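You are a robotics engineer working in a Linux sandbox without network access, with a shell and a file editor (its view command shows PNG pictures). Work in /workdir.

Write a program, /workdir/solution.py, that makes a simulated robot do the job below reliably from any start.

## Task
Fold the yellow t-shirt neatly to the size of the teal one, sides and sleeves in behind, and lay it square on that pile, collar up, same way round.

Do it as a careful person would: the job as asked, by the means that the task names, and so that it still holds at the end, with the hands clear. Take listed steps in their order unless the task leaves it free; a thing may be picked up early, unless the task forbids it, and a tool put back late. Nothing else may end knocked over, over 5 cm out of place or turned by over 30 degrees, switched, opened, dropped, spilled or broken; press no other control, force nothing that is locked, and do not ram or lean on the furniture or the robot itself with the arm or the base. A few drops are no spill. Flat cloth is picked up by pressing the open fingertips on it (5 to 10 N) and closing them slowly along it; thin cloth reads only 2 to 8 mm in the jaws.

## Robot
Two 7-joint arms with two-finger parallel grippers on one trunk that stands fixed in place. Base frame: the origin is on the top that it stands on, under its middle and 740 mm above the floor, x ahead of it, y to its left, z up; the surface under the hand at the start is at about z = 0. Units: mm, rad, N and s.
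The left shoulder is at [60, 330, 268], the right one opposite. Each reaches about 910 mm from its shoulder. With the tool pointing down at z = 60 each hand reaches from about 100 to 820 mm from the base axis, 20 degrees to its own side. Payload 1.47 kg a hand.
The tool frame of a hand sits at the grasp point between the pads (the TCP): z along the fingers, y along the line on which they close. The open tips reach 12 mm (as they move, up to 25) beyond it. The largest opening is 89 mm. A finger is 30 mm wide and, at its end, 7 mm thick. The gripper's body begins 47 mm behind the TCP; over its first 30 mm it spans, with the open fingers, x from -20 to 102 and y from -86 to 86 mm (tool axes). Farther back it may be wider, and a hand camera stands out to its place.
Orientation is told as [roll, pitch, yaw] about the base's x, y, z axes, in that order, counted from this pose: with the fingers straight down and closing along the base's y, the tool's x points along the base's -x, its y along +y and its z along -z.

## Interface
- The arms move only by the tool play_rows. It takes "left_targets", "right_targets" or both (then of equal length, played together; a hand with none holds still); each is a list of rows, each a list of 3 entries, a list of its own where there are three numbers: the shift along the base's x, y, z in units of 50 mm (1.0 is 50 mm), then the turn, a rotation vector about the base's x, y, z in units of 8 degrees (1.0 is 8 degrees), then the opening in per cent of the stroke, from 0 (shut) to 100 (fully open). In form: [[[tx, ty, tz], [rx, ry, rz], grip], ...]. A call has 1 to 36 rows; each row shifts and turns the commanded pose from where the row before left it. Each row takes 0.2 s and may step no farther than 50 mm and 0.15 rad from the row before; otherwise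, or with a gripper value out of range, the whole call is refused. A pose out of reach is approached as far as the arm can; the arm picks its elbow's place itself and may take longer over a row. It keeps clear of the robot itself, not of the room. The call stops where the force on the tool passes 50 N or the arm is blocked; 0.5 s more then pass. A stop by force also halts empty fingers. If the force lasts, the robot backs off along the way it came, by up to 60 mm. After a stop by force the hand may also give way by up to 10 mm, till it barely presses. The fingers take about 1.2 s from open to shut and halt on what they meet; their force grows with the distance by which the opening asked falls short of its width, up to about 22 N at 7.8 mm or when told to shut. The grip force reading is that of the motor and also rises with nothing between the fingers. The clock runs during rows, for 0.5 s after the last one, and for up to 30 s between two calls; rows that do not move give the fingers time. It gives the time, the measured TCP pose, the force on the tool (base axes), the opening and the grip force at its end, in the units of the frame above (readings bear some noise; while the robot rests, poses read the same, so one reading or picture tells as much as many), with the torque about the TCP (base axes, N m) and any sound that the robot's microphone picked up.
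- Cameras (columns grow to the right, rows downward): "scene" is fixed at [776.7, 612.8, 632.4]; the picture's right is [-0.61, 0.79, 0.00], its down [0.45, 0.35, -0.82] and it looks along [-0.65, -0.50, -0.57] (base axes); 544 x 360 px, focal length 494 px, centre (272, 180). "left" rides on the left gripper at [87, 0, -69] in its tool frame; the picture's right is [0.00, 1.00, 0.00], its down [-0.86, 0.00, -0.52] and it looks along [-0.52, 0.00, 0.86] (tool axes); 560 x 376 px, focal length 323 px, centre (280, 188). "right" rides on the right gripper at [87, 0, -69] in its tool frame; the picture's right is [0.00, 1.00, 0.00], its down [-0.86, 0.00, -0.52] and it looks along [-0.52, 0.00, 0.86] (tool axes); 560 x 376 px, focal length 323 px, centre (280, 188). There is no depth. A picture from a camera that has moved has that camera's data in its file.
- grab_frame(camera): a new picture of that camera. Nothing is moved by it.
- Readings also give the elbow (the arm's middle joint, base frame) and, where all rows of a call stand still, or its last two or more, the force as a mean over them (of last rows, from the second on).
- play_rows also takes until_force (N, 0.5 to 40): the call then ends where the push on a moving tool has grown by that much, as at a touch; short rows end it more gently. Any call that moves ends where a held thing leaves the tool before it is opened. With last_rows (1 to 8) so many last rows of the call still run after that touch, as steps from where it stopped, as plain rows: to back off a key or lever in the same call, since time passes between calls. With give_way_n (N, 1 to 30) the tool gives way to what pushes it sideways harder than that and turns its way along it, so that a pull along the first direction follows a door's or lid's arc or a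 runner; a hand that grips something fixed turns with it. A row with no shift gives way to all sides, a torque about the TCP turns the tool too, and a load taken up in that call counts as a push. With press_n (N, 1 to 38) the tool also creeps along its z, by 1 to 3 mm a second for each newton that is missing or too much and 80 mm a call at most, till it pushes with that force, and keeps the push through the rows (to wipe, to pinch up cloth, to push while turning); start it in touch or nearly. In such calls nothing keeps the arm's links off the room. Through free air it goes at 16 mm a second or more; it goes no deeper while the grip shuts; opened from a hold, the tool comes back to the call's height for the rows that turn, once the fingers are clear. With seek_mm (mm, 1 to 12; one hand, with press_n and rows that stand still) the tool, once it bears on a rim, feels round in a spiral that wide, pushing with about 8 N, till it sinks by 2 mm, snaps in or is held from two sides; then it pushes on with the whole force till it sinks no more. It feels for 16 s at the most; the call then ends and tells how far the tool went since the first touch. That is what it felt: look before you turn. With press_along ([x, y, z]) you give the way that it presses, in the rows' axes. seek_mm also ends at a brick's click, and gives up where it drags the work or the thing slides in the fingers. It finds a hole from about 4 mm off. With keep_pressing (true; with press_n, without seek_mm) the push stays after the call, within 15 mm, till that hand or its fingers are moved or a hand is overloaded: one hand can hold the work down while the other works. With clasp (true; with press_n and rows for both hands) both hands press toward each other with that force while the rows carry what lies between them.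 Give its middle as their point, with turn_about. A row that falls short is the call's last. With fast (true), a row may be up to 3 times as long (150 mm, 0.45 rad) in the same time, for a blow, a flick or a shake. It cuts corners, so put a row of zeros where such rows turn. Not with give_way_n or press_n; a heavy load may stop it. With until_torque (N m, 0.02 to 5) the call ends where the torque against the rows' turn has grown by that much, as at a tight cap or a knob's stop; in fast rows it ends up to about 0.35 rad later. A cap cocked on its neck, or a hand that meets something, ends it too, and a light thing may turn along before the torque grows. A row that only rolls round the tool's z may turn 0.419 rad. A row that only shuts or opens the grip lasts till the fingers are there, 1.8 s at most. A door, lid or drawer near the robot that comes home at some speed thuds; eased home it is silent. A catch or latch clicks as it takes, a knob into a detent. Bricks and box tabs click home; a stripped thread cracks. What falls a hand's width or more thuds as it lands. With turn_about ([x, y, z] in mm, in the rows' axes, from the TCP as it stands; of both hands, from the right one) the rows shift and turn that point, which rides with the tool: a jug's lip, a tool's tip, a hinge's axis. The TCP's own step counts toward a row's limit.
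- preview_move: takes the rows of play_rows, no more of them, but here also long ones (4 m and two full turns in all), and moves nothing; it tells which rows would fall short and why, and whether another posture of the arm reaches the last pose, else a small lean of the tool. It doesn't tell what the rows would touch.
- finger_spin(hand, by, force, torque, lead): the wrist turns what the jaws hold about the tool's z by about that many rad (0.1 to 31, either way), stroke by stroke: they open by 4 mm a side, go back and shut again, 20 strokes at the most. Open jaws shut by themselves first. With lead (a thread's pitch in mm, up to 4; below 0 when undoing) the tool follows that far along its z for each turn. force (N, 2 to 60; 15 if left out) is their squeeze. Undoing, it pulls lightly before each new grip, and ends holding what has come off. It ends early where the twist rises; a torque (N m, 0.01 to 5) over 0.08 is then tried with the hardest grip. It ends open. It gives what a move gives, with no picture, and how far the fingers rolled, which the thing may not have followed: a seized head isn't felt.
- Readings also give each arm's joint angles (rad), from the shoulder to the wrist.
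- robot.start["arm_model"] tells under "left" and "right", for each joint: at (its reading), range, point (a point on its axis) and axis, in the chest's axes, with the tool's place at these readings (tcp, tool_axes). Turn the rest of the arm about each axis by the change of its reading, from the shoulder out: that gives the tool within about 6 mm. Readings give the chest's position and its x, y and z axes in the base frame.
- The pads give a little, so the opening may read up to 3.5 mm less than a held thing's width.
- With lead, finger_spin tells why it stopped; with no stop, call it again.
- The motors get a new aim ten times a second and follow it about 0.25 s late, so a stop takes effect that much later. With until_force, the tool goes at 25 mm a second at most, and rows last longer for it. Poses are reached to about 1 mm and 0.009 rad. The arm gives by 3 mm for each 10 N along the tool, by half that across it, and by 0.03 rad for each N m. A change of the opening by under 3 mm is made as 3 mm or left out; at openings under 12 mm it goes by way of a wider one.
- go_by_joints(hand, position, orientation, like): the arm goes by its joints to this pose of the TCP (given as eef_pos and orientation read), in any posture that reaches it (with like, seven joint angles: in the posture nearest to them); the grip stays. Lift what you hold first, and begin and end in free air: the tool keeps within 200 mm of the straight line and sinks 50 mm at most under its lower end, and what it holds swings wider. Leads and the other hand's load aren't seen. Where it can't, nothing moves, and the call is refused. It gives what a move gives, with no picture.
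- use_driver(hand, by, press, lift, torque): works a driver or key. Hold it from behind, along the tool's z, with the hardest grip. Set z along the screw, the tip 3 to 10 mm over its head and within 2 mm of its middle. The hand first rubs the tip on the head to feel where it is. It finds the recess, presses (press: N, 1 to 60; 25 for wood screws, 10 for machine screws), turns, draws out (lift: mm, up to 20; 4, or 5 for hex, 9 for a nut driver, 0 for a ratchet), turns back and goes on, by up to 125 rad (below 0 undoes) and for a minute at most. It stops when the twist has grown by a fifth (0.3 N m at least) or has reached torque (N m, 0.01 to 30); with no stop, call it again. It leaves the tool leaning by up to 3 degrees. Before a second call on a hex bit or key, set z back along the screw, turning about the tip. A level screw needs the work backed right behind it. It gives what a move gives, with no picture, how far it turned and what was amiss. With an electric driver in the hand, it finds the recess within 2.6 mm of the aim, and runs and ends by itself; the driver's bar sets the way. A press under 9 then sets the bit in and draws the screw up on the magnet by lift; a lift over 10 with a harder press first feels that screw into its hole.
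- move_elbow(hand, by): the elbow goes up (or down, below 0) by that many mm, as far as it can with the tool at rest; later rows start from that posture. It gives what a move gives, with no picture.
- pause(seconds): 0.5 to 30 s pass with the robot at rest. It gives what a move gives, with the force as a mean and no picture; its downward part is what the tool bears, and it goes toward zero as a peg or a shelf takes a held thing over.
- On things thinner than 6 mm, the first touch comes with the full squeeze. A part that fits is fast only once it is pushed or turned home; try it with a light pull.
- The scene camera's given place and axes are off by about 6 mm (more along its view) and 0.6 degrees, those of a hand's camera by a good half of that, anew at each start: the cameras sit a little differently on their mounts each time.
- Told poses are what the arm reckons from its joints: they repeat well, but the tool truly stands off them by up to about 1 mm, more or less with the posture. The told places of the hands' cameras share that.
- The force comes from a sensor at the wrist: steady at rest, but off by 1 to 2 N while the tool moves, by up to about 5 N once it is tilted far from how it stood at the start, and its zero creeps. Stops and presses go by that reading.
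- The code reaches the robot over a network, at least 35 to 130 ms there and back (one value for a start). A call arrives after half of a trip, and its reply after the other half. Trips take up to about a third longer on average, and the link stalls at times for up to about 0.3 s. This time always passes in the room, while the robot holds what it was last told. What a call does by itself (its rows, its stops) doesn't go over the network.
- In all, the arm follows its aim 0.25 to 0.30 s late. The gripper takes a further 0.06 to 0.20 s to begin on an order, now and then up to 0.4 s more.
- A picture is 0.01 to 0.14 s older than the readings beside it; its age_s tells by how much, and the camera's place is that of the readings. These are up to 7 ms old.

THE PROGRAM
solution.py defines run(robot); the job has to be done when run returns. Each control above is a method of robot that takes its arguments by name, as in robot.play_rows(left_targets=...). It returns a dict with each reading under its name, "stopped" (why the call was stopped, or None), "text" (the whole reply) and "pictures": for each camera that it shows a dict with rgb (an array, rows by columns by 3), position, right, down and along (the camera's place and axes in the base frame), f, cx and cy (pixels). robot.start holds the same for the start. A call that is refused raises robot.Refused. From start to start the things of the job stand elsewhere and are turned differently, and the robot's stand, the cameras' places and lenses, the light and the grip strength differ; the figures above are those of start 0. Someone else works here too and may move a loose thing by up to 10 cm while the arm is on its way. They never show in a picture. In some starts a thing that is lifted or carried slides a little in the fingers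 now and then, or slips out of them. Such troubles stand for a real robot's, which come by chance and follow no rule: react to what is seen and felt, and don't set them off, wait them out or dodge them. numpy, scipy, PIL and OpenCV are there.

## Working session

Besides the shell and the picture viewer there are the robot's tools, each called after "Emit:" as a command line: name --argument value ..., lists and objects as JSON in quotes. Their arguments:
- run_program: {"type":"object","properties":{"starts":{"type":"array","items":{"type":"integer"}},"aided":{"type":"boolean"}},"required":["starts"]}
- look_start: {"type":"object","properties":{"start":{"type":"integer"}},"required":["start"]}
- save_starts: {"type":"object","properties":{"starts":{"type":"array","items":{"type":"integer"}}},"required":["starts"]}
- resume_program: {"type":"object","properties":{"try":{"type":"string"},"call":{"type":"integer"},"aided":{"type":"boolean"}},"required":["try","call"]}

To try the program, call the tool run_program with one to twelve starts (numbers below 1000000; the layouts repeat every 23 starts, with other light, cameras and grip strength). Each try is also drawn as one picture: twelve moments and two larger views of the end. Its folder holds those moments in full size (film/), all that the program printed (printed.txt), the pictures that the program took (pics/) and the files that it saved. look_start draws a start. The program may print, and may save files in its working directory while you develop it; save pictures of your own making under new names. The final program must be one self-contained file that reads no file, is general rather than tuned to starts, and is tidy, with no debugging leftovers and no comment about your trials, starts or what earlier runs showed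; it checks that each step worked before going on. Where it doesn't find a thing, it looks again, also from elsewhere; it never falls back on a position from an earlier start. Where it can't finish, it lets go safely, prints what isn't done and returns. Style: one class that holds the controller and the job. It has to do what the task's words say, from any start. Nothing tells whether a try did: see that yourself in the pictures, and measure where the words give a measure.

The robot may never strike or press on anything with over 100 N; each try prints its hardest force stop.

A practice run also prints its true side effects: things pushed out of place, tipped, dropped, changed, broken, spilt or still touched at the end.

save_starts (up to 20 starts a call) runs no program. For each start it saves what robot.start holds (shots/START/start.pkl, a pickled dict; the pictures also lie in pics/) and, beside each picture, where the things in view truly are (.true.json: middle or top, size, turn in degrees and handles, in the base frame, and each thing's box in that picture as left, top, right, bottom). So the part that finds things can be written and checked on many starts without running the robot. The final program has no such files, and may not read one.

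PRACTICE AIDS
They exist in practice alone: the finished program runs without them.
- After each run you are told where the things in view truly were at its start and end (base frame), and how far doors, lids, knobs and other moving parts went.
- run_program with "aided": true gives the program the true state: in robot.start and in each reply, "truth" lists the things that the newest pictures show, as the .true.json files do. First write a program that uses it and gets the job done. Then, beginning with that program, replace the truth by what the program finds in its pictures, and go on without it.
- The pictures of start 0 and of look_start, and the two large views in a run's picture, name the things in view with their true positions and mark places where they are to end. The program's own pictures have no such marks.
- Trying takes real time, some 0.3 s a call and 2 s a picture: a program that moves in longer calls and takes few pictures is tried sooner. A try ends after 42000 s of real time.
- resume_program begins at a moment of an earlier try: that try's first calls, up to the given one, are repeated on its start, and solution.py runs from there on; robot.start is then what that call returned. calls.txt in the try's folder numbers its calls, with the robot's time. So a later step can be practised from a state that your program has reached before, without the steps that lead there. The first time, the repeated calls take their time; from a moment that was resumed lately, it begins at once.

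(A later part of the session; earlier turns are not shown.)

```bash
cd /workdir && cat main.py | sed -n 480,1000p
```

```text
    def by_either(self, *places):
        return np.max([np.min([self.pinchable(h, z) for z in places], axis=0) for h in HANDS], axis=0)

    def by_pair(self, *stages):
        """Margin of the better way to give two hands the pairs of places, one pair after the other."""
        return np.maximum(np.min([self.by_both(a, b) for a, b in stages], axis=0),
                          np.min([self.by_both(b, a) for a, b in stages], axis=0))

    @staticmethod
    def placements():
        x, y, angle = np.meshgrid(np.arange(60, 720, 15), np.arange(-450, 451, 15), np.radians(np.arange(0, 360, 10)))
        return Frame((x + 1j * y).ravel(), np.exp(1j * angle.ravel()))

    # ------------------------------------------------------------------ handling cloth

    def yaws(self, hand, path, closings):
        """Yaw sequences that make the jaws close along the given lines, the least wound-up first."""
        bearings = np.array([self.bearing(hand, pose.at) for pose in path])
        chain = [np.angle(1j * closings[0])]
        for closing in closings[1:]:
            chain.append(nearest(np.angle(1j * closing), chain[-1], np.pi))
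        options = [np.array(chain) + k * np.pi for k in range(-2, 3)]
        options.sort(key=lambda yaw: np.abs(yaw - bearings).max())
        return [yaw for k, yaw in enumerate(options) if k == 0 or np.abs(yaw - bearings).max() < 2.95]

    @staticmethod
    def jaw(grasp):
        """Where the fingers meet when they have pinched up the cloth."""
        return grasp.edge - grasp.out * (grasp.depth - FINGER)

    def take(self, grasps, carry, closings, level=0.0, thickness=8.0):
        """Pinch the cloth, provided the carry that is to follow can be run; gives that carry, ready to run."""
        starts = {h: g.edge + g.out * (g.gap / 2 + FINGER / 2 - g.depth) for h, g in grasps.items()}
        paths = {h: [Pose(starts[h], level, gap=grasps[h].gap)] + carry[h] for h in grasps}
        for choice in itertools.product(*(self.yaws(h, paths[h], [grasps[h].out] + closings[h]) for h in grasps)):
            turned = {h: [p._replace(yaw=y) for p, y in zip(paths[h], yaws)] for h, yaws in zip(grasps, choice)}
            flight = self.approach({h: path[0]._replace(height=level + HOVER) for h, path in turned.items()}, turned)
            if flight:
                break
        else:
            return None
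        self.move(flight)
        errors = {h: self.sight(h, grasps[h].edge, level + thickness / 2) for h in grasps}
        self.move({h: [Pose(starts[h] + errors[h], level + 35), Pose(height=level + thickness + 3)] for h in grasps})
        self.pinch(grasps)
        return {h: path[1:] for h, path in turned.items()}, errors

    def sight(self, hand, spot, level):
        """From close by, how far the edge of the cloth lies from where the map has it."""
        close = self.interpret([self.picture(hand, level)])
        row, column = cells(spot)
        maps = [np.pad((2 * view.cloth - 1.0) * view.seen, size)[row:row + 2 * size + 1, column:column + 2 * size + 1]
                for view, size in ((close, 38), (self.view, 25))]
        match = cv2.matchTemplate(*(m.astype(np.float32) for m in maps), cv2.TM_CCORR)
        area = cv2.matchTemplate(*(np.abs(m).astype(np.float32) for m in maps), cv2.TM_CCORR)
        shifts = CELL * (np.arange(-13, 14)[:, None] + 1j * np.arange(-13, 14))
        match = match / np.maximum(area, 500) - 0.002 * np.abs(shifts)
        if match.max() < 0.55:
            raise Hitch("the shirt is not where it was")
        return shifts.flat[match.argmax()]

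    def pinch(self, grasps):
        """Press the open tips on the table and sweep the outer finger up to the inner one."""
        still = {h: [[[0, 0, 0], [0, 0, 0], float(g.gap / STROKE * 100)]] * 2 for h, g in grasps.items()}
        for _ in range(4):
            self.play(still, press_n=self.PRESS)
            if min(self.state[h + "_contact_force"][2] for h in grasps) > self.PRESS / 2:
                break
        rows = {}
        for hand, grasp in grasps.items():
            shift = [*(xy(-grasp.out * (grasp.gap / 2 - FINGER / 2)) / 5 / 50).tolist(), 0]
            rows[hand] = [[shift, [0, 0, 0], float(gap / STROKE * 100)] for gap in np.linspace(grasp.gap, 0, 6)[1:]]
            rows[hand] += [[[0, 0, 0], [0, 0, 0], 0]] * 2
        self.play(rows, press_n=self.PRESS)
        self.holding |= set(grasps)
        if min(self.state[h + "_gripper_width"] for h in grasps) < 0.7:
            raise Hitch("the fingers caught no cloth")

    def release(self, tabs):
        """Open the jaws and stroke each pinched-up tab flat, the way and length given."""
        self.holding -= set(tabs)
        poses = {h: self.pose(h) for h in tabs}
        self.move({h: [Pose(lean=p.lean, gap=30.0)] for h, p in poses.items()}, dwell=1)
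        self.move({h: [Pose(p.at + self.WIPE * tabs[h], p.height + 3, lean=p.lean), Pose(height=p.height + HOVER, lean=p.lean)]
                   for h, p in poses.items()}, step=30.0)

    def let_go(self):
        """Set down whatever is held, where it can lie, and raise the hands."""
        hands, self.holding = self.holding, set()
        for hand in hands:
            now = self.pose(hand)
            if now.height > 120 and self.state[hand + "_gripper_width"] > 0.7:
                spots = self.placements().origin[::36]
                margin = np.min([self.on_table(spots), self.clear(spots), self.reach(hand, spots) + 120], axis=0)
                path = {hand: [Pose(spots[margin.argmax()], max(now.height, 450)), Pose(height=110.0)]}
                self.move({OTHER[hand]: [Pose(gap=STROKE)]}, dwell=2)
                self.move({OTHER[hand]: self.flight(OTHER[hand], self.rest(OTHER[hand]))})
                if self.feasible(path):
                    self.move(path)
                break
        self.move({h: [Pose(lean=self.pose(h).lean, gap=60.0)] for h in HANDS}, dwell=2)
        self.park()

    # ------------------------------------------------------------------ spreading

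    def tips(self, view):
        """Grasps at the tips of the cloth, those that stand out most first."""
        middle = GRID[view.cloth].mean()
        found = sorted(corners(view.rim, least=0.4), key=lambda c: -abs(c[0] - middle) - 30 * c[2])
        return [Grasp(place, unit(out + unit(place - middle)), *self.CORNER_GRASP) for place, out, _ in found]

    def tail_lane(self, hand):
        """Where a hand should start and end to lay down the tail of what it holds for the other hand."""
        lanes = self.placements()
        end, start = lanes.origin + 190 * lanes.turn, lanes.origin - 150 * lanes.turn
        cost = short(self.reach(hand, end), 30) + short(self.reach(hand, start, 720), 30)
        for tail in (start, lanes.origin + 30 * lanes.turn):
            cost += short(self.pinchable(OTHER[hand], tail), 70) + short(self.on_table(tail), 130) + short(self.clear(tail), 110)
            cost += 2 * short(self.apart(*(end, tail)[::SIDE[hand]]), 60)
        cost += 0.5 * short(self.clear(end), 40) + 0.5 * short(self.on_table(end), 40)
        cost += 0.05 * np.abs(lanes.origin - 400) + 20 * np.abs(lanes.turn - 1j * SIDE[hand])
        return start[cost.argmin()], end[cost.argmin()]

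    def hang_and_take_tail(self, hand, height):
        """Let the shirt hang from one hand, lay its lowest part out and pinch that with the other hand."""
        other = OTHER[hand]
        start, end = self.tail_lane(hand)
        now = self.pose(hand)
        twist = np.clip(now.yaw - self.bearing(hand, now.at), -1.2, 1.2)
        path = [Pose(height=220.0), Pose(start, 560.0, self.bearing(hand, start) + twist), Pose(height=530.0),
                Pose(end, height, self.bearing(hand, end) + twist)]
        self.move({hand: path, other: self.flight(other, self.rest(other))})
        for back in (170, 260):
            self.fly({other: self.lookout(other, start + 0.2 * (end - start), 260.0, back)})
            view = self.view = self.interpret([self.picture(other, 5.0)])
            if view.rim is None:
                continue
            tail = view.rim[np.argmax(np.abs(view.rim - end) - 999 * (along(view.rim - end, start - end) < 0))]
            if view.seen[cells(tail + 12 * np.exp(1j * np.arange(6)))].all():
                out = unit(tail - GRID[view.cloth & (np.abs(GRID - tail) < 45)].mean())
                if self.on_table(tail) > 10 and self.take({other: Grasp(tail, out, *self.CORNER_GRASP)}, {other: []}, {other: []}, thickness=12):
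                    return
        raise Hitch("the lowest tip of the shirt cannot be taken")

    def open_out(self, view, first=None):
        """From any heap: take the lowest tip of the hanging shirt, twice over, and lay it out between both."""
        grasps = ([first] if first else []) + self.tips(view)
        options = [(g, h) for g in grasps for h in sorted(HANDS, key=lambda h: -self.pinchable(h, g.edge))]
        options.sort(key=lambda o: short(self.pinchable(o[1], o[0].edge + 8 * o[0].out)) // 15)
        for grasp, hand in options[:8]:
            if self.take({hand: grasp}, {hand: []}, {hand: []}, thickness=22):
                break
        else:
            raise Hitch("no tip of the shirt is in reach")
        if grasp is not first:
            self.hang_and_take_tail(hand, 190.0)
            self.holding.remove(hand)
            self.move({hand: [Pose(gap=70.0)]}, dwell=2)
            hand = OTHER[hand]
        self.hang_and_take_tail(hand, 260.0)
        lay = self.plan_lay(460.0, 310.0, lambda f: self.triangle_cost(f), 1, 0)
        return self.lay_out(lay, 460.0, 310.0, taut=True)

    def triangle_cost(self, lay):
        """How badly a shirt laid out by a hem corner and a sleeve would lie for the next grasp."""
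        cost = 0
        for side in (1, -1):
            tip, end = lay.world(side * 110 - 285j), lay.world(-side * 235)
            cost += short(self.by_pair((tip, end)), 25) + short(self.on_table(tip), 45) + 0.5 * short(self.clear(lay.world(side * 190 - 150j)), 10)
        return cost

    def hem_cost(self, lay):
        """How badly a shirt laid out by its sleeves would lie for taking its hem."""
        a, b = lay.world(160 - 325j), lay.world(-160 - 325j)
        return 2 * short(self.by_pair((a, b)), 30) + sum(0.5 * short(self.clear(lay.world(w)), 10) for w in (-160j, 160 - 160j, -160 - 160j, -325j))

    def folding_cost(self, shirt):
        """How badly a flat shirt would lie for folding."""
        rim = [shirt.world(w) for w in trace(PATTERN, 60.0)]
        cost = sum(0.5 * short(self.clear(z), 8) + 0.12 * short(self.on_table(z), 8) for z in rim)
        for side in (1, -1):
            moves = [[shirt.world(flank(w, side)) for w in pair] for pair in ((SLEEVE - 10, SLEEVE - 290), (HEM - 25j, HEM - 25j - 115))]
            cost += sum(short(self.by_either(*move), 15) for move in moves)
            cost += 0.1 * np.minimum(short(self.by_pair(*zip(*moves))), 100)
        cost += short(self.by_pair(*[[shirt.world(u + 1j * v) for u in (72, -72)] for v in (HEM.imag, 50)]), 15)
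        return cost + short(self.by_either(shirt.world(235j)), 15)

    def plan_lay(self, span, length, cost_of, *sides):
        """The best place and way to lay what hangs between the hands.

        The lay's frame has the held ends at -span/2 and span/2 and the cloth at negative v; the left
        hand is at side * span/2.  Gives the cost, the frame and that side.
        """
        best = (np.inf, None, None)
        everywhere = self.placements()
        for side in {s or -1 for s in sides}:
            left, right = (everywhere.world(s * span / 2) for s in (side, -side))
            keep = np.nonzero(self.by_both(left, right) > -45)[0]
            lay, left, right = Frame(everywhere.origin[keep], everywhere.turn[keep]), left[keep], right[keep]
            run_up = -1j * lay.turn * (length + 20)
            cost = 3 * short(self.by_both(left, right), 10) + cost_of(lay) + 0.02 * np.abs(lay.world(-0.5j * length) - 400)
            cost += 2 * (short(self.reach("left", left + run_up, 810)) + short(self.reach("right", right + run_up, 810)))
            cost += 2 * short(self.apart(left + run_up, right + run_up), 20)
            if len(keep) and cost.min() < best[0]:
                best = (cost.min(), Frame(lay.origin[cost.argmin()], lay.turn[cost.argmin()]), side)
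        return best

    def lay_paths(self, plan, span, length, now):
        """Paths that lift the cloth from where the hands are, and that then draw it out on the table."""
        _, lay, side = plan
        way, line = 1j * lay.turn, side * lay.turn
        for run_up in np.arange(length + 90, length - 40, -10):
            start = lay.origin - way * run_up
            if min(self.reach(h, start + SIDE[h] * line * span / 2, 800) for h in HANDS) > 0:
                break
        middle, held = (now["left"] + now["right"]) / 2, now["left"] - now["right"]
        lifts, lays = {}, {}
        for hand in HANDS:
            half = SIDE[hand] * line * span / 2
            turn = np.angle(line) - np.angle(held)
            lifts[hand] = [Pose(middle + (start - middle) * share + SIDE[hand] * unit(held) * np.exp(1j * turn * share)
                                * (abs(held) + (span - abs(held)) * share) / 2, (length + 50) * rise)
                           for share, rise in ((0, 0.3), (0.35, 0.75), (0.7, 1), (1, 1))]
            touch = start + half + way * 10
            lays[hand] = [Pose(touch, length - 20), Pose(touch + way * (length - 90), 70.0),
                          Pose(lay.origin + half - way * 25, 22.0), Pose(lay.origin + half, 7.0)]
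        return lifts, lays, way

    def lay_out(self, plan, span, length, grasps=None, taut=False):
        """Lift the shirt by two places, which are pinched first if given, and lay it down; gives those places."""
        now = {h: self.jaw(grasps[h]) if grasps else self.pose(h).at for h in HANDS}
        lifts, lays, way = self.lay_paths(plan, span - 50 * taut, length, now)
        paths = {h: lifts[h] + lays[h] for h in HANDS}
        closings = {h: [1j * (a.at - b.at) for a, b in zip(*paths.values())] for h in HANDS}
        if grasps:
            taken = self.take(grasps, paths, closings)
            if not taken:
                return None
            paths = taken[0]
        else:
            for hand in HANDS:
                twist = self.pose(hand).yaw
                yaws = min(self.yaws(hand, paths[hand], closings[hand]), key=lambda y: abs(y[0] - twist))
                paths[hand] = [p._replace(yaw=y) for p, y in zip(paths[hand], yaws)]
                paths[hand][0] = paths[hand][0]._replace(yaw=twist, height=max(self.pose(hand).height, 150))
        self.move({h: path[:4] for h, path in paths.items()})
        if taut:
            line = unit(paths["left"][3].at - paths["right"][3].at)
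            self.move({h: [Pose(path[3].at + SIDE[h] * line * 50)] for h, path in paths.items()}, until_force=2.5)
            gain = (abs(self.pose("left").at - self.pose("right").at) - (span - 50) - 8) / 2
            paths = {h: [p._replace(at=p.at + SIDE[h] * line * gain) for p in path] for h, path in paths.items()}
        self.move({h: path[4:] for h, path in paths.items()}, step=40.0)
        ends, self.way = [self.pose(h).at for h in HANDS], way
        self.release({h: way * 30 for h in HANDS})
        return ends

    def landmark(self, view, frame, corner, ends):
        """A grasp at a corner of the pattern, if that corner shows or was let go last."""
        expected = frame.world(corner)
        for end in ends or []:
            if abs(end - expected) < 95:
                out = unit(2 * end - sum(ends) + 0.6 * abs(ends[0] - ends[1]) * unit(expected - frame.world(230j)))
                near = view.rim[np.abs(view.rim - end) < 75]
                if len(near):
                    tip = near[np.argmax(along(near, out))]
                    return Grasp(tip, unit(tip - GRID[view.cloth & (np.abs(GRID - tip) < 45)].mean()), *self.CORNER_GRASP)
        for place, out, bend in sorted(corners(view.rim), key=lambda c: abs(c[0] - expected)):
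            if abs(place - expected) < 32 and self.on_table(place) > 8:
                return Grasp(place, out, *self.CORNER_GRASP)
        return None

    def front_shows(self, view, frame):
        w = frame.local(GRID[view.ink])
        return ((np.abs(w.real) < 90) & (np.abs(w.imag - 170) < 75)).sum() * CELL ** 2 > 250

    def lay_by_hem(self, hems, frame, front_up):
        """Lay the shirt out by its hem corners: face down for folding, or so that the hands can swap corners."""
        span = 2 * (HEM.real - 0.7 * (self.CORNER_GRASP[0] - FINGER)) + 4
        length = HEM.imag - 15
        plans = []
        for order in (1, -1):
            grasps = dict(zip(HANDS, hems[::order]))
            trouble = 3 * short(self.by_both(*(g.edge for g in grasps.values())), 5)
            down = int(-np.sign(along(grasps["left"].edge - grasps["right"].edge, frame.turn)) * (1 if front_up else -1))
            flat = self.plan_lay(span, length, lambda f: self.folding_cost(Frame(f.world(-1j * length), f.turn)), down)
            plans.append((flat[0] + trouble, flat, grasps))
            if flat[0] > 60:
                for side in (1, -1):
                    swap = self.plan_lay(span, length, lambda f: self.swap_cost(f, side), side)
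                    plans.append((swap[0] + trouble + 100 + self.plan_best_fold(span, length), swap, grasps))
        for _, plan, grasps in sorted(plans, key=lambda p: p[0]):
            ends = plan[1] and self.lay_out(plan, span, length, grasps)
            if ends:
                return ends
        raise Hitch("the hem cannot be taken")

    def plan_best_fold(self, span, length):
        return self.plan_lay(span, length, lambda f: self.folding_cost(Frame(f.world(-1j * length), f.turn)), 1, -1)[0]

    def swap_cost(self, lay, side):
        body = [lay.world(u - 1j * v) for u in (-150, 0, 150) for v in (100, 250)]
        return 3 * short(self.by_both(lay.world(-side * 160), lay.world(side * 160)), 25) + \
            sum(0.2 * short(self.clear(z), 10) + 0.1 * short(self.on_table(z), 10) for z in body)

    def spread(self, at):
        """Work the shirt, a step at a time, until it lies flat and face down; gives its frame."""
        ends = None
        for _ in range(12):
            view = self.look(at)
            if view.rim is None:
                raise Hitch("the shirt is not where it was")
            score, frame, agree = self.recognise(view, ends)
            hems, sleeves = ([self.landmark(view, frame, flank(w, s), ends) if score > 380 else None for s in (1, -1)]
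                             for w in (HEM, SLEEVE))
            front_up = score > 380 and self.front_shows(view, frame)
            flat = score > 380 and agree.mean() > 0.55 and abs(view.cloth.sum() / paint(frame.world(PATTERN)).sum() - 1) < 0.12
            self.note("spread", score=score, hems=[bool(g) for g in hems], sleeves=[bool(g) for g in sleeves], front=front_up, flat=flat, frame=frame, ends=ends)
            if flat and not front_up and all(sleeves):
                return register(view.rim, PATTERN, frame)[0]
            if all(hems):
                ends = self.lay_by_hem(hems, frame, front_up)
            elif all(sleeves):
                grasps = max((dict(zip(HANDS, sleeves[::k])) for k in (1, -1)), key=lambda g: self.by_both(g["left"].edge, g["right"].edge))
                ends = self.lay_out(self.plan_lay(450.0, 330.0, self.hem_cost, 1, -1), 450.0, 330.0, grasps, taut=True)
                if not ends:
                    ends = self.open_out(view, sleeves[0])
            else:
                ends = self.open_out(view, next((g for g in hems + sleeves if g), None))
            at = sum(ends) / 2 - 170 * self.way
        raise Hitch("the shirt does not come to lie flat")

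    # ------------------------------------------------------------------ folding

    def flip(self, moves, height, level, thickness):
        """Carry each grasp over in an arc so that its edge lands on a goal; False if the arms cannot."""
        for hands in sorted(itertools.permutations(HANDS, len(moves)),
                            key=lambda hs: -min(self.pinchable(h, z) for h, (g, goal) in zip(hs, moves) for z in (g.edge, goal))):
            grasps, paths, tabs = {}, {}, {}
            for hand, (grasp, goal) in zip(hands, moves):
                start = self.jaw(grasp)
                way = unit(goal - start)
                end = goal - way * (grasp.depth - FINGER)
                roll = -way * self.ROLL
                paths[hand] = [Pose(start + (end - start) * share, level + height * abs(end - start) * rise, lean=roll * share if self.ROLL else None)
                               for share, rise in ((0.04, 0.3), (0.22, 0.8), (0.5, 1), (0.78, 0.75), (0.96, 0.25), (1, 0))]
                grasps[hand], tabs[hand] = grasp, way * (grasp.depth + 12)
            if len(moves) == 2 and min(self.apart(a.at, b.at) for a, b in zip(paths["left"], paths["right"])) < -25:
                continue
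            taken = self.take(grasps, paths, {h: [grasps[h].out] * 6 for h in hands}, thickness=thickness)
            if taken:
                self.move({h: [p._replace(at=p.at + taken[1][h]) for p in path] for h, path in taken[0].items()}, step=30.0)
                self.release(tabs)
                return True
        return False

    def outermost(self, frame, side, low, high):
        """The point of the rim furthest out to one side between two levels of the shirt."""
        w = frame.local(self.view.rim)
        w = w[(w.imag > low) & (w.imag < high)]
        return w[np.argmax(side * w.real)]

    def fold_side(self, frame, side):
        line = self.size.real / 2 + 3
        moves = []
        for low, high, crease in ((40, 200, line), (HEM.imag - 34, HEM.imag - 26, line - 5)):
            w = self.outermost(frame, side, low, high)
            moves.append((Grasp(frame.world(w), side * frame.turn, self.SIDE_GRASP[0] + 8 * (low < 99), self.SIDE_GRASP[1] + 8 * (low < 99)),
                          frame.world(2 * side * crease - w.conjugate())))
        if self.TOGETHER and self.flip(moves, 0.33, 13.0, 6.0):
            return
        if not self.flip(moves[:1], 0.33, 13.0, 6.0):
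            raise Hitch("the sleeve cannot be reached")
        self.look(frame.world(220j))
        w = self.outermost(frame, side, HEM.imag - 40, HEM.imag - 30)
        if not self.flip([(moves[1][0]._replace(edge=frame.world(w)), moves[1][1])], 0.33, 11.0, 6.0):
            raise Hitch("the side cannot be reached")

    def shape(self, sides, length=HEM.imag):
        """Outline of the shirt with the given sides folded in and the given length left."""
        edge = self.size.real / 2
        folded = np.r_[HALF[:3], edge + 27j, edge + 1j * length]
        right, left = (folded if side in sides else HALF for side in (1, -1))
        return np.r_[right, -left[:0:-1].conj()]

    def check(self, frame, shape, what):
        """Look at the shirt and make sure that it has the outline it should have by now; gives its frame."""
        view = self.look(frame.world(shape.mean()), 6.0)
        if view.rim is None:
            raise Hitch("the shirt is not where it was")
        frame, agree = register(view.rim, shape, frame, (40, 30, 20, 16, 12, 12))
        self.note(what, agree=agree.mean(), frame=frame, box=np.ptp(xy(frame.local(view.rim)), axis=0))
        return frame

    def fold_half(self, frame):
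        w = frame.local(self.view.rim)
        moves = []
        for side in (1, -1):
            u = self.outermost(frame, side, HEM.imag - 45, HEM.imag - 25).real - 18 * side
            v = w[(np.abs(w.real - u) < 12)].imag.max()
            moves.append((Grasp(frame.world(u + 1j * v), 1j * frame.turn, *self.HEM_GRASP), frame.world(u + 1j * (2 * self.size.imag + 14 - v))))
        if not self.flip(moves, 0.33, 20.0, 10.0):
            raise Hitch("the hem cannot be reached")

    def stack(self, frame):
        """Take the folded shirt by the middle of its fold and lay it, turned over, on the pile."""
        view = self.view
        self.find_pile(self.pile.origin)
        self.view = view
        w = frame.local(view.rim)
        middle = np.mean([self.outermost(frame, side, 120, 200).real for side in (1, -1)])
        length = w[np.abs(w.real - middle) < 20].imag.max()
        grasp = Grasp(frame.world(middle + 1j * length), 1j * frame.turn, *self.PACKET_GRASP)
        way = 1j * self.pile.turn
        end = self.pile.origin + way * (length / 2 - grasp.depth + FINGER + 4)
        start, top = end - way * (length + 5), length + 30 + PILE_TOP
        for hand in sorted(HANDS, key=lambda h: -min(self.reach(h, z, 850) for z in (grasp.edge, start, end))):
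            jaw = self.jaw(grasp)
            turn = np.angle(-way / grasp.out)
            for swing in (turn, turn - np.sign(turn) * 2 * np.pi):
                base = self.base[hand]
                arc = [base + np.interp(s, (0, 1), np.abs([jaw - base, start - base])) * np.exp(1j * np.interp(s, (0, 1), [self.bearing(hand, jaw), self.bearing(hand, start)])) for s in (0.25, 0.5, 0.75, 1)]
                path = [Pose(jaw - grasp.out * 15, 60.0), Pose(jaw - grasp.out * 110, top - 60)] + [Pose(z, top) for z in arc]
                path += [Pose(start + way * 10, top - 55), Pose(end - way * 45, PILE_TOP + 55), Pose(end - way * 12, PILE_TOP + 24), Pose(end, PILE_TOP + 12)]
                closings = [grasp.out * np.exp(1j * swing * s) for s in (0, 0, 0.25, 0.5, 0.75, 1, 1, 1, 1, 1)]
                taken = self.take({hand: grasp}, {hand: path}, {hand: closings}, thickness=22)
                if taken:
                    self.move({hand: taken[0][hand][:6]}, dwell=3)
                    self.move({hand: taken[0][hand][6:]}, step=30.0)
                    self.release({hand: way * 25})
                    return
        raise Hitch("the pile cannot be reached")

    def note(self, what, **facts):
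        pass

    def run(self):
        at = self.survey()
        frame = self.spread(at)
        done = []
        for side in (1, -1):
            self.fold_side(frame, side)
            done.append(side)
            frame = self.check(frame, self.shape(done), "side")
        self.fold_half(frame)
        frame = self.check(frame, self.shape(done, self.size.imag), "half")
        self.stack(frame)
        view = self.look(self.pile.origin, PILE_TOP + 10, 380.0)
        w = self.pile.local(view.rim)
        self.note("pile", low=xy(w).min(0) + xy(self.size) / 2, high=xy(w).max(0) - xy(self.size) / 2, frame=self.pile)
        self.park()


def run(robot):
    ShirtFolder(robot).run()
```

```bash
cd /workdir && cat devtail.py m.sh && wc -l sim/*.py
```

```text
# ---------------------------------------------------------------- development only
import os, sys, time, traceback
VARIANT = {}


class Spy:
    def __init__(self, robot, log):
        self.robot, self.log, self.start, self.Refused, self.t0, self.truth, self.n = robot, log, robot.start, robot.Refused, time.time(), None, 0

    def __getattr__(self, name):
        def call(**kw):
            self.n += 1
            who = "/".join(f.name for f in traceback.extract_stack()[-7:-1] if f.name not in ("run", "play", "move", "<module>", "_one", "<dictcomp>", "<listcomp>"))[-50:]
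            try:
                r = getattr(self.robot, name)(**kw)
            except self.Refused as e:
                self.log(f"  #{self.n} {name} {who} REFUSED {e}")
                raise
            for t in r.get("truth") or []:
                if "yellow" in t["name"]:
                    self.truth = {k: v for k, v in t.items() if k not in ("box", "name")}
            if name == "preview_move":
                if "fall short" in r["text"]:
                    self.log(f"  #{self.n} preview {who}: {r['text'][:200]}")
            elif name != "grab_frame":
                rows = len(kw.get("left_targets") or kw.get("right_targets") or [])
                hands = [h for h in HANDS if h + "_targets" in kw]
                self.log(f"  #{self.n} [{time.time() - self.t0:.0f}|{r['time']:.1f}] {who} n={rows} " + " ".join(
                    f"{h[0].upper()}{np.round(r[h + '_eef_pos']).astype(int).tolist()} F{np.round(r[h + '_contact_force']).astype(int).tolist()} w{r[h + '_gripper_width']}/{r[h + '_grasp_force']:.0f}" for h in hands)
                    + (" STOP " + r["stopped"][:110] if r["stopped"] else ""))
            return r
        return call


class Dev(ShirtFolder):
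    count = 0

    def picture(self, hand, level=0.0):
        self.last = super().picture(hand, level)
        return self.last

    def interpret(self, pictures):
        self.pictures = pictures
        return super().interpret(pictures)

    def sight(self, hand, spot, level):
        e = super().sight(hand, spot, level)
        self.log(f"  sight {hand} {np.round(spot)} {e}")
        return e

    def find_pile(self, at):
        super().find_pile(at)
        self.log(f"  pile {np.round(self.pile.origin)} yaw {np.degrees(np.angle(-self.pile.turn)):.0f} size {np.round(self.size)} edges {[(round(np.degrees(np.angle(n))), d) for n, d in self.edges]}")

    def plan_lay(self, span, length, *a):
        p = super().plan_lay(span, length, *a)
        if p[1]:
            self.log(f"  plan span {span:.0f} {a[1:]} cost {p[0]:.0f} at {p[1].origin} way {np.degrees(np.angle(1j * p[1].turn)):.0f} side {p[2]}")
        return p

    def note(self, what, **facts):
        self.count += 1
        frame = facts.pop("frame", None)
        self.log(f"NOTE {self.count} {what} " + " ".join(f"{k}={np.round(v, 2).tolist() if v is not None and not isinstance(v, str) else v}" for k, v in facts.items())
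                 + (f" at {np.round(frame.origin)} {np.degrees(np.angle(1j * frame.turn)):.0f}" if frame else "") + (f"\n  truth {self.robot.truth}" if self.robot.truth else ""))
        view = self.view
        if view is None or view.rim is None:
            return
        im = (sum(p[0] * p[1][..., None] for p in self.pictures) / np.maximum(sum(1 * p[1] for p in self.pictures), 1)[..., None]).clip(0, 255).astype(np.uint8)
        np.savez_compressed(f"view{self.count:02d}.npz", rgb=im * morph(view.cloth, cv2.MORPH_DILATE, 80)[..., None], seen=view.seen, cloth=view.cloth, ink=view.ink, rim=view.rim, ends=np.array(facts.get("ends") or []),
                            edges=np.array(self.edges), pile=np.array([*self.pile, self.size]))
        r, c = cells(view.rim.mean())
        im = cv2.resize(im, None, fx=2, fy=2, interpolation=cv2.INTER_CUBIC)
        def dots(z, colour, size=0):
            for i, j in zip(*cells(z)):
                cv2.circle(im, (2 * int(j), 2 * int(i)), size, colour, -1)
        dots(view.rim, (255, 255, 255))
        if frame and what != "pile":
            dots(frame.world(trace(PATTERN, 8.0)), (0, 0, 255), 1)
        if facts.get("ends"):
            dots(np.array(facts["ends"]), (255, 0, 255), 4)
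        im = np.pad(im, ((320, 320), (320, 320), (0, 0)))[2 * r:2 * r + 640, 2 * c:2 * c + 640].copy()
        cv2.putText(im, f"{self.count} {what} {facts.get('score', 0):.0f}", (5, 25), 0, 0.9, (255, 0, 0), 2)
        cv2.imwrite(f"note{self.count:02d}.png", im[..., ::-1])


def run(robot):
    file = open("log.txt", "w")
    log = lambda *a: print(*a, file=file, flush=True)
    job = Dev(Spy(robot, log))
    job.log = log
    start = int(os.getcwd().split("start")[-1].split("_")[0])
    for k, v in VARIANT.get(start, VARIANT.get("all", {})).items():
        setattr(job, k, v)
        log("variant", k, v)
    try:
        job.run()
    except Exception as e:
        log(traceback.format_exc())
        print("EXC", repr(e)[:100])
#!/bin/bash
export OMP_NUM_THREADS=1 OPENBLAS_NUM_THREADS=1
cat /workdir/main.py /workdir/devtail.py > /workdir/dev.py; cd /workdir/sim && python3 mock.py "$@"
  356 sim/cloth.py
  180 sim/jit.py
  284 sim/mock.py
  820 total
```

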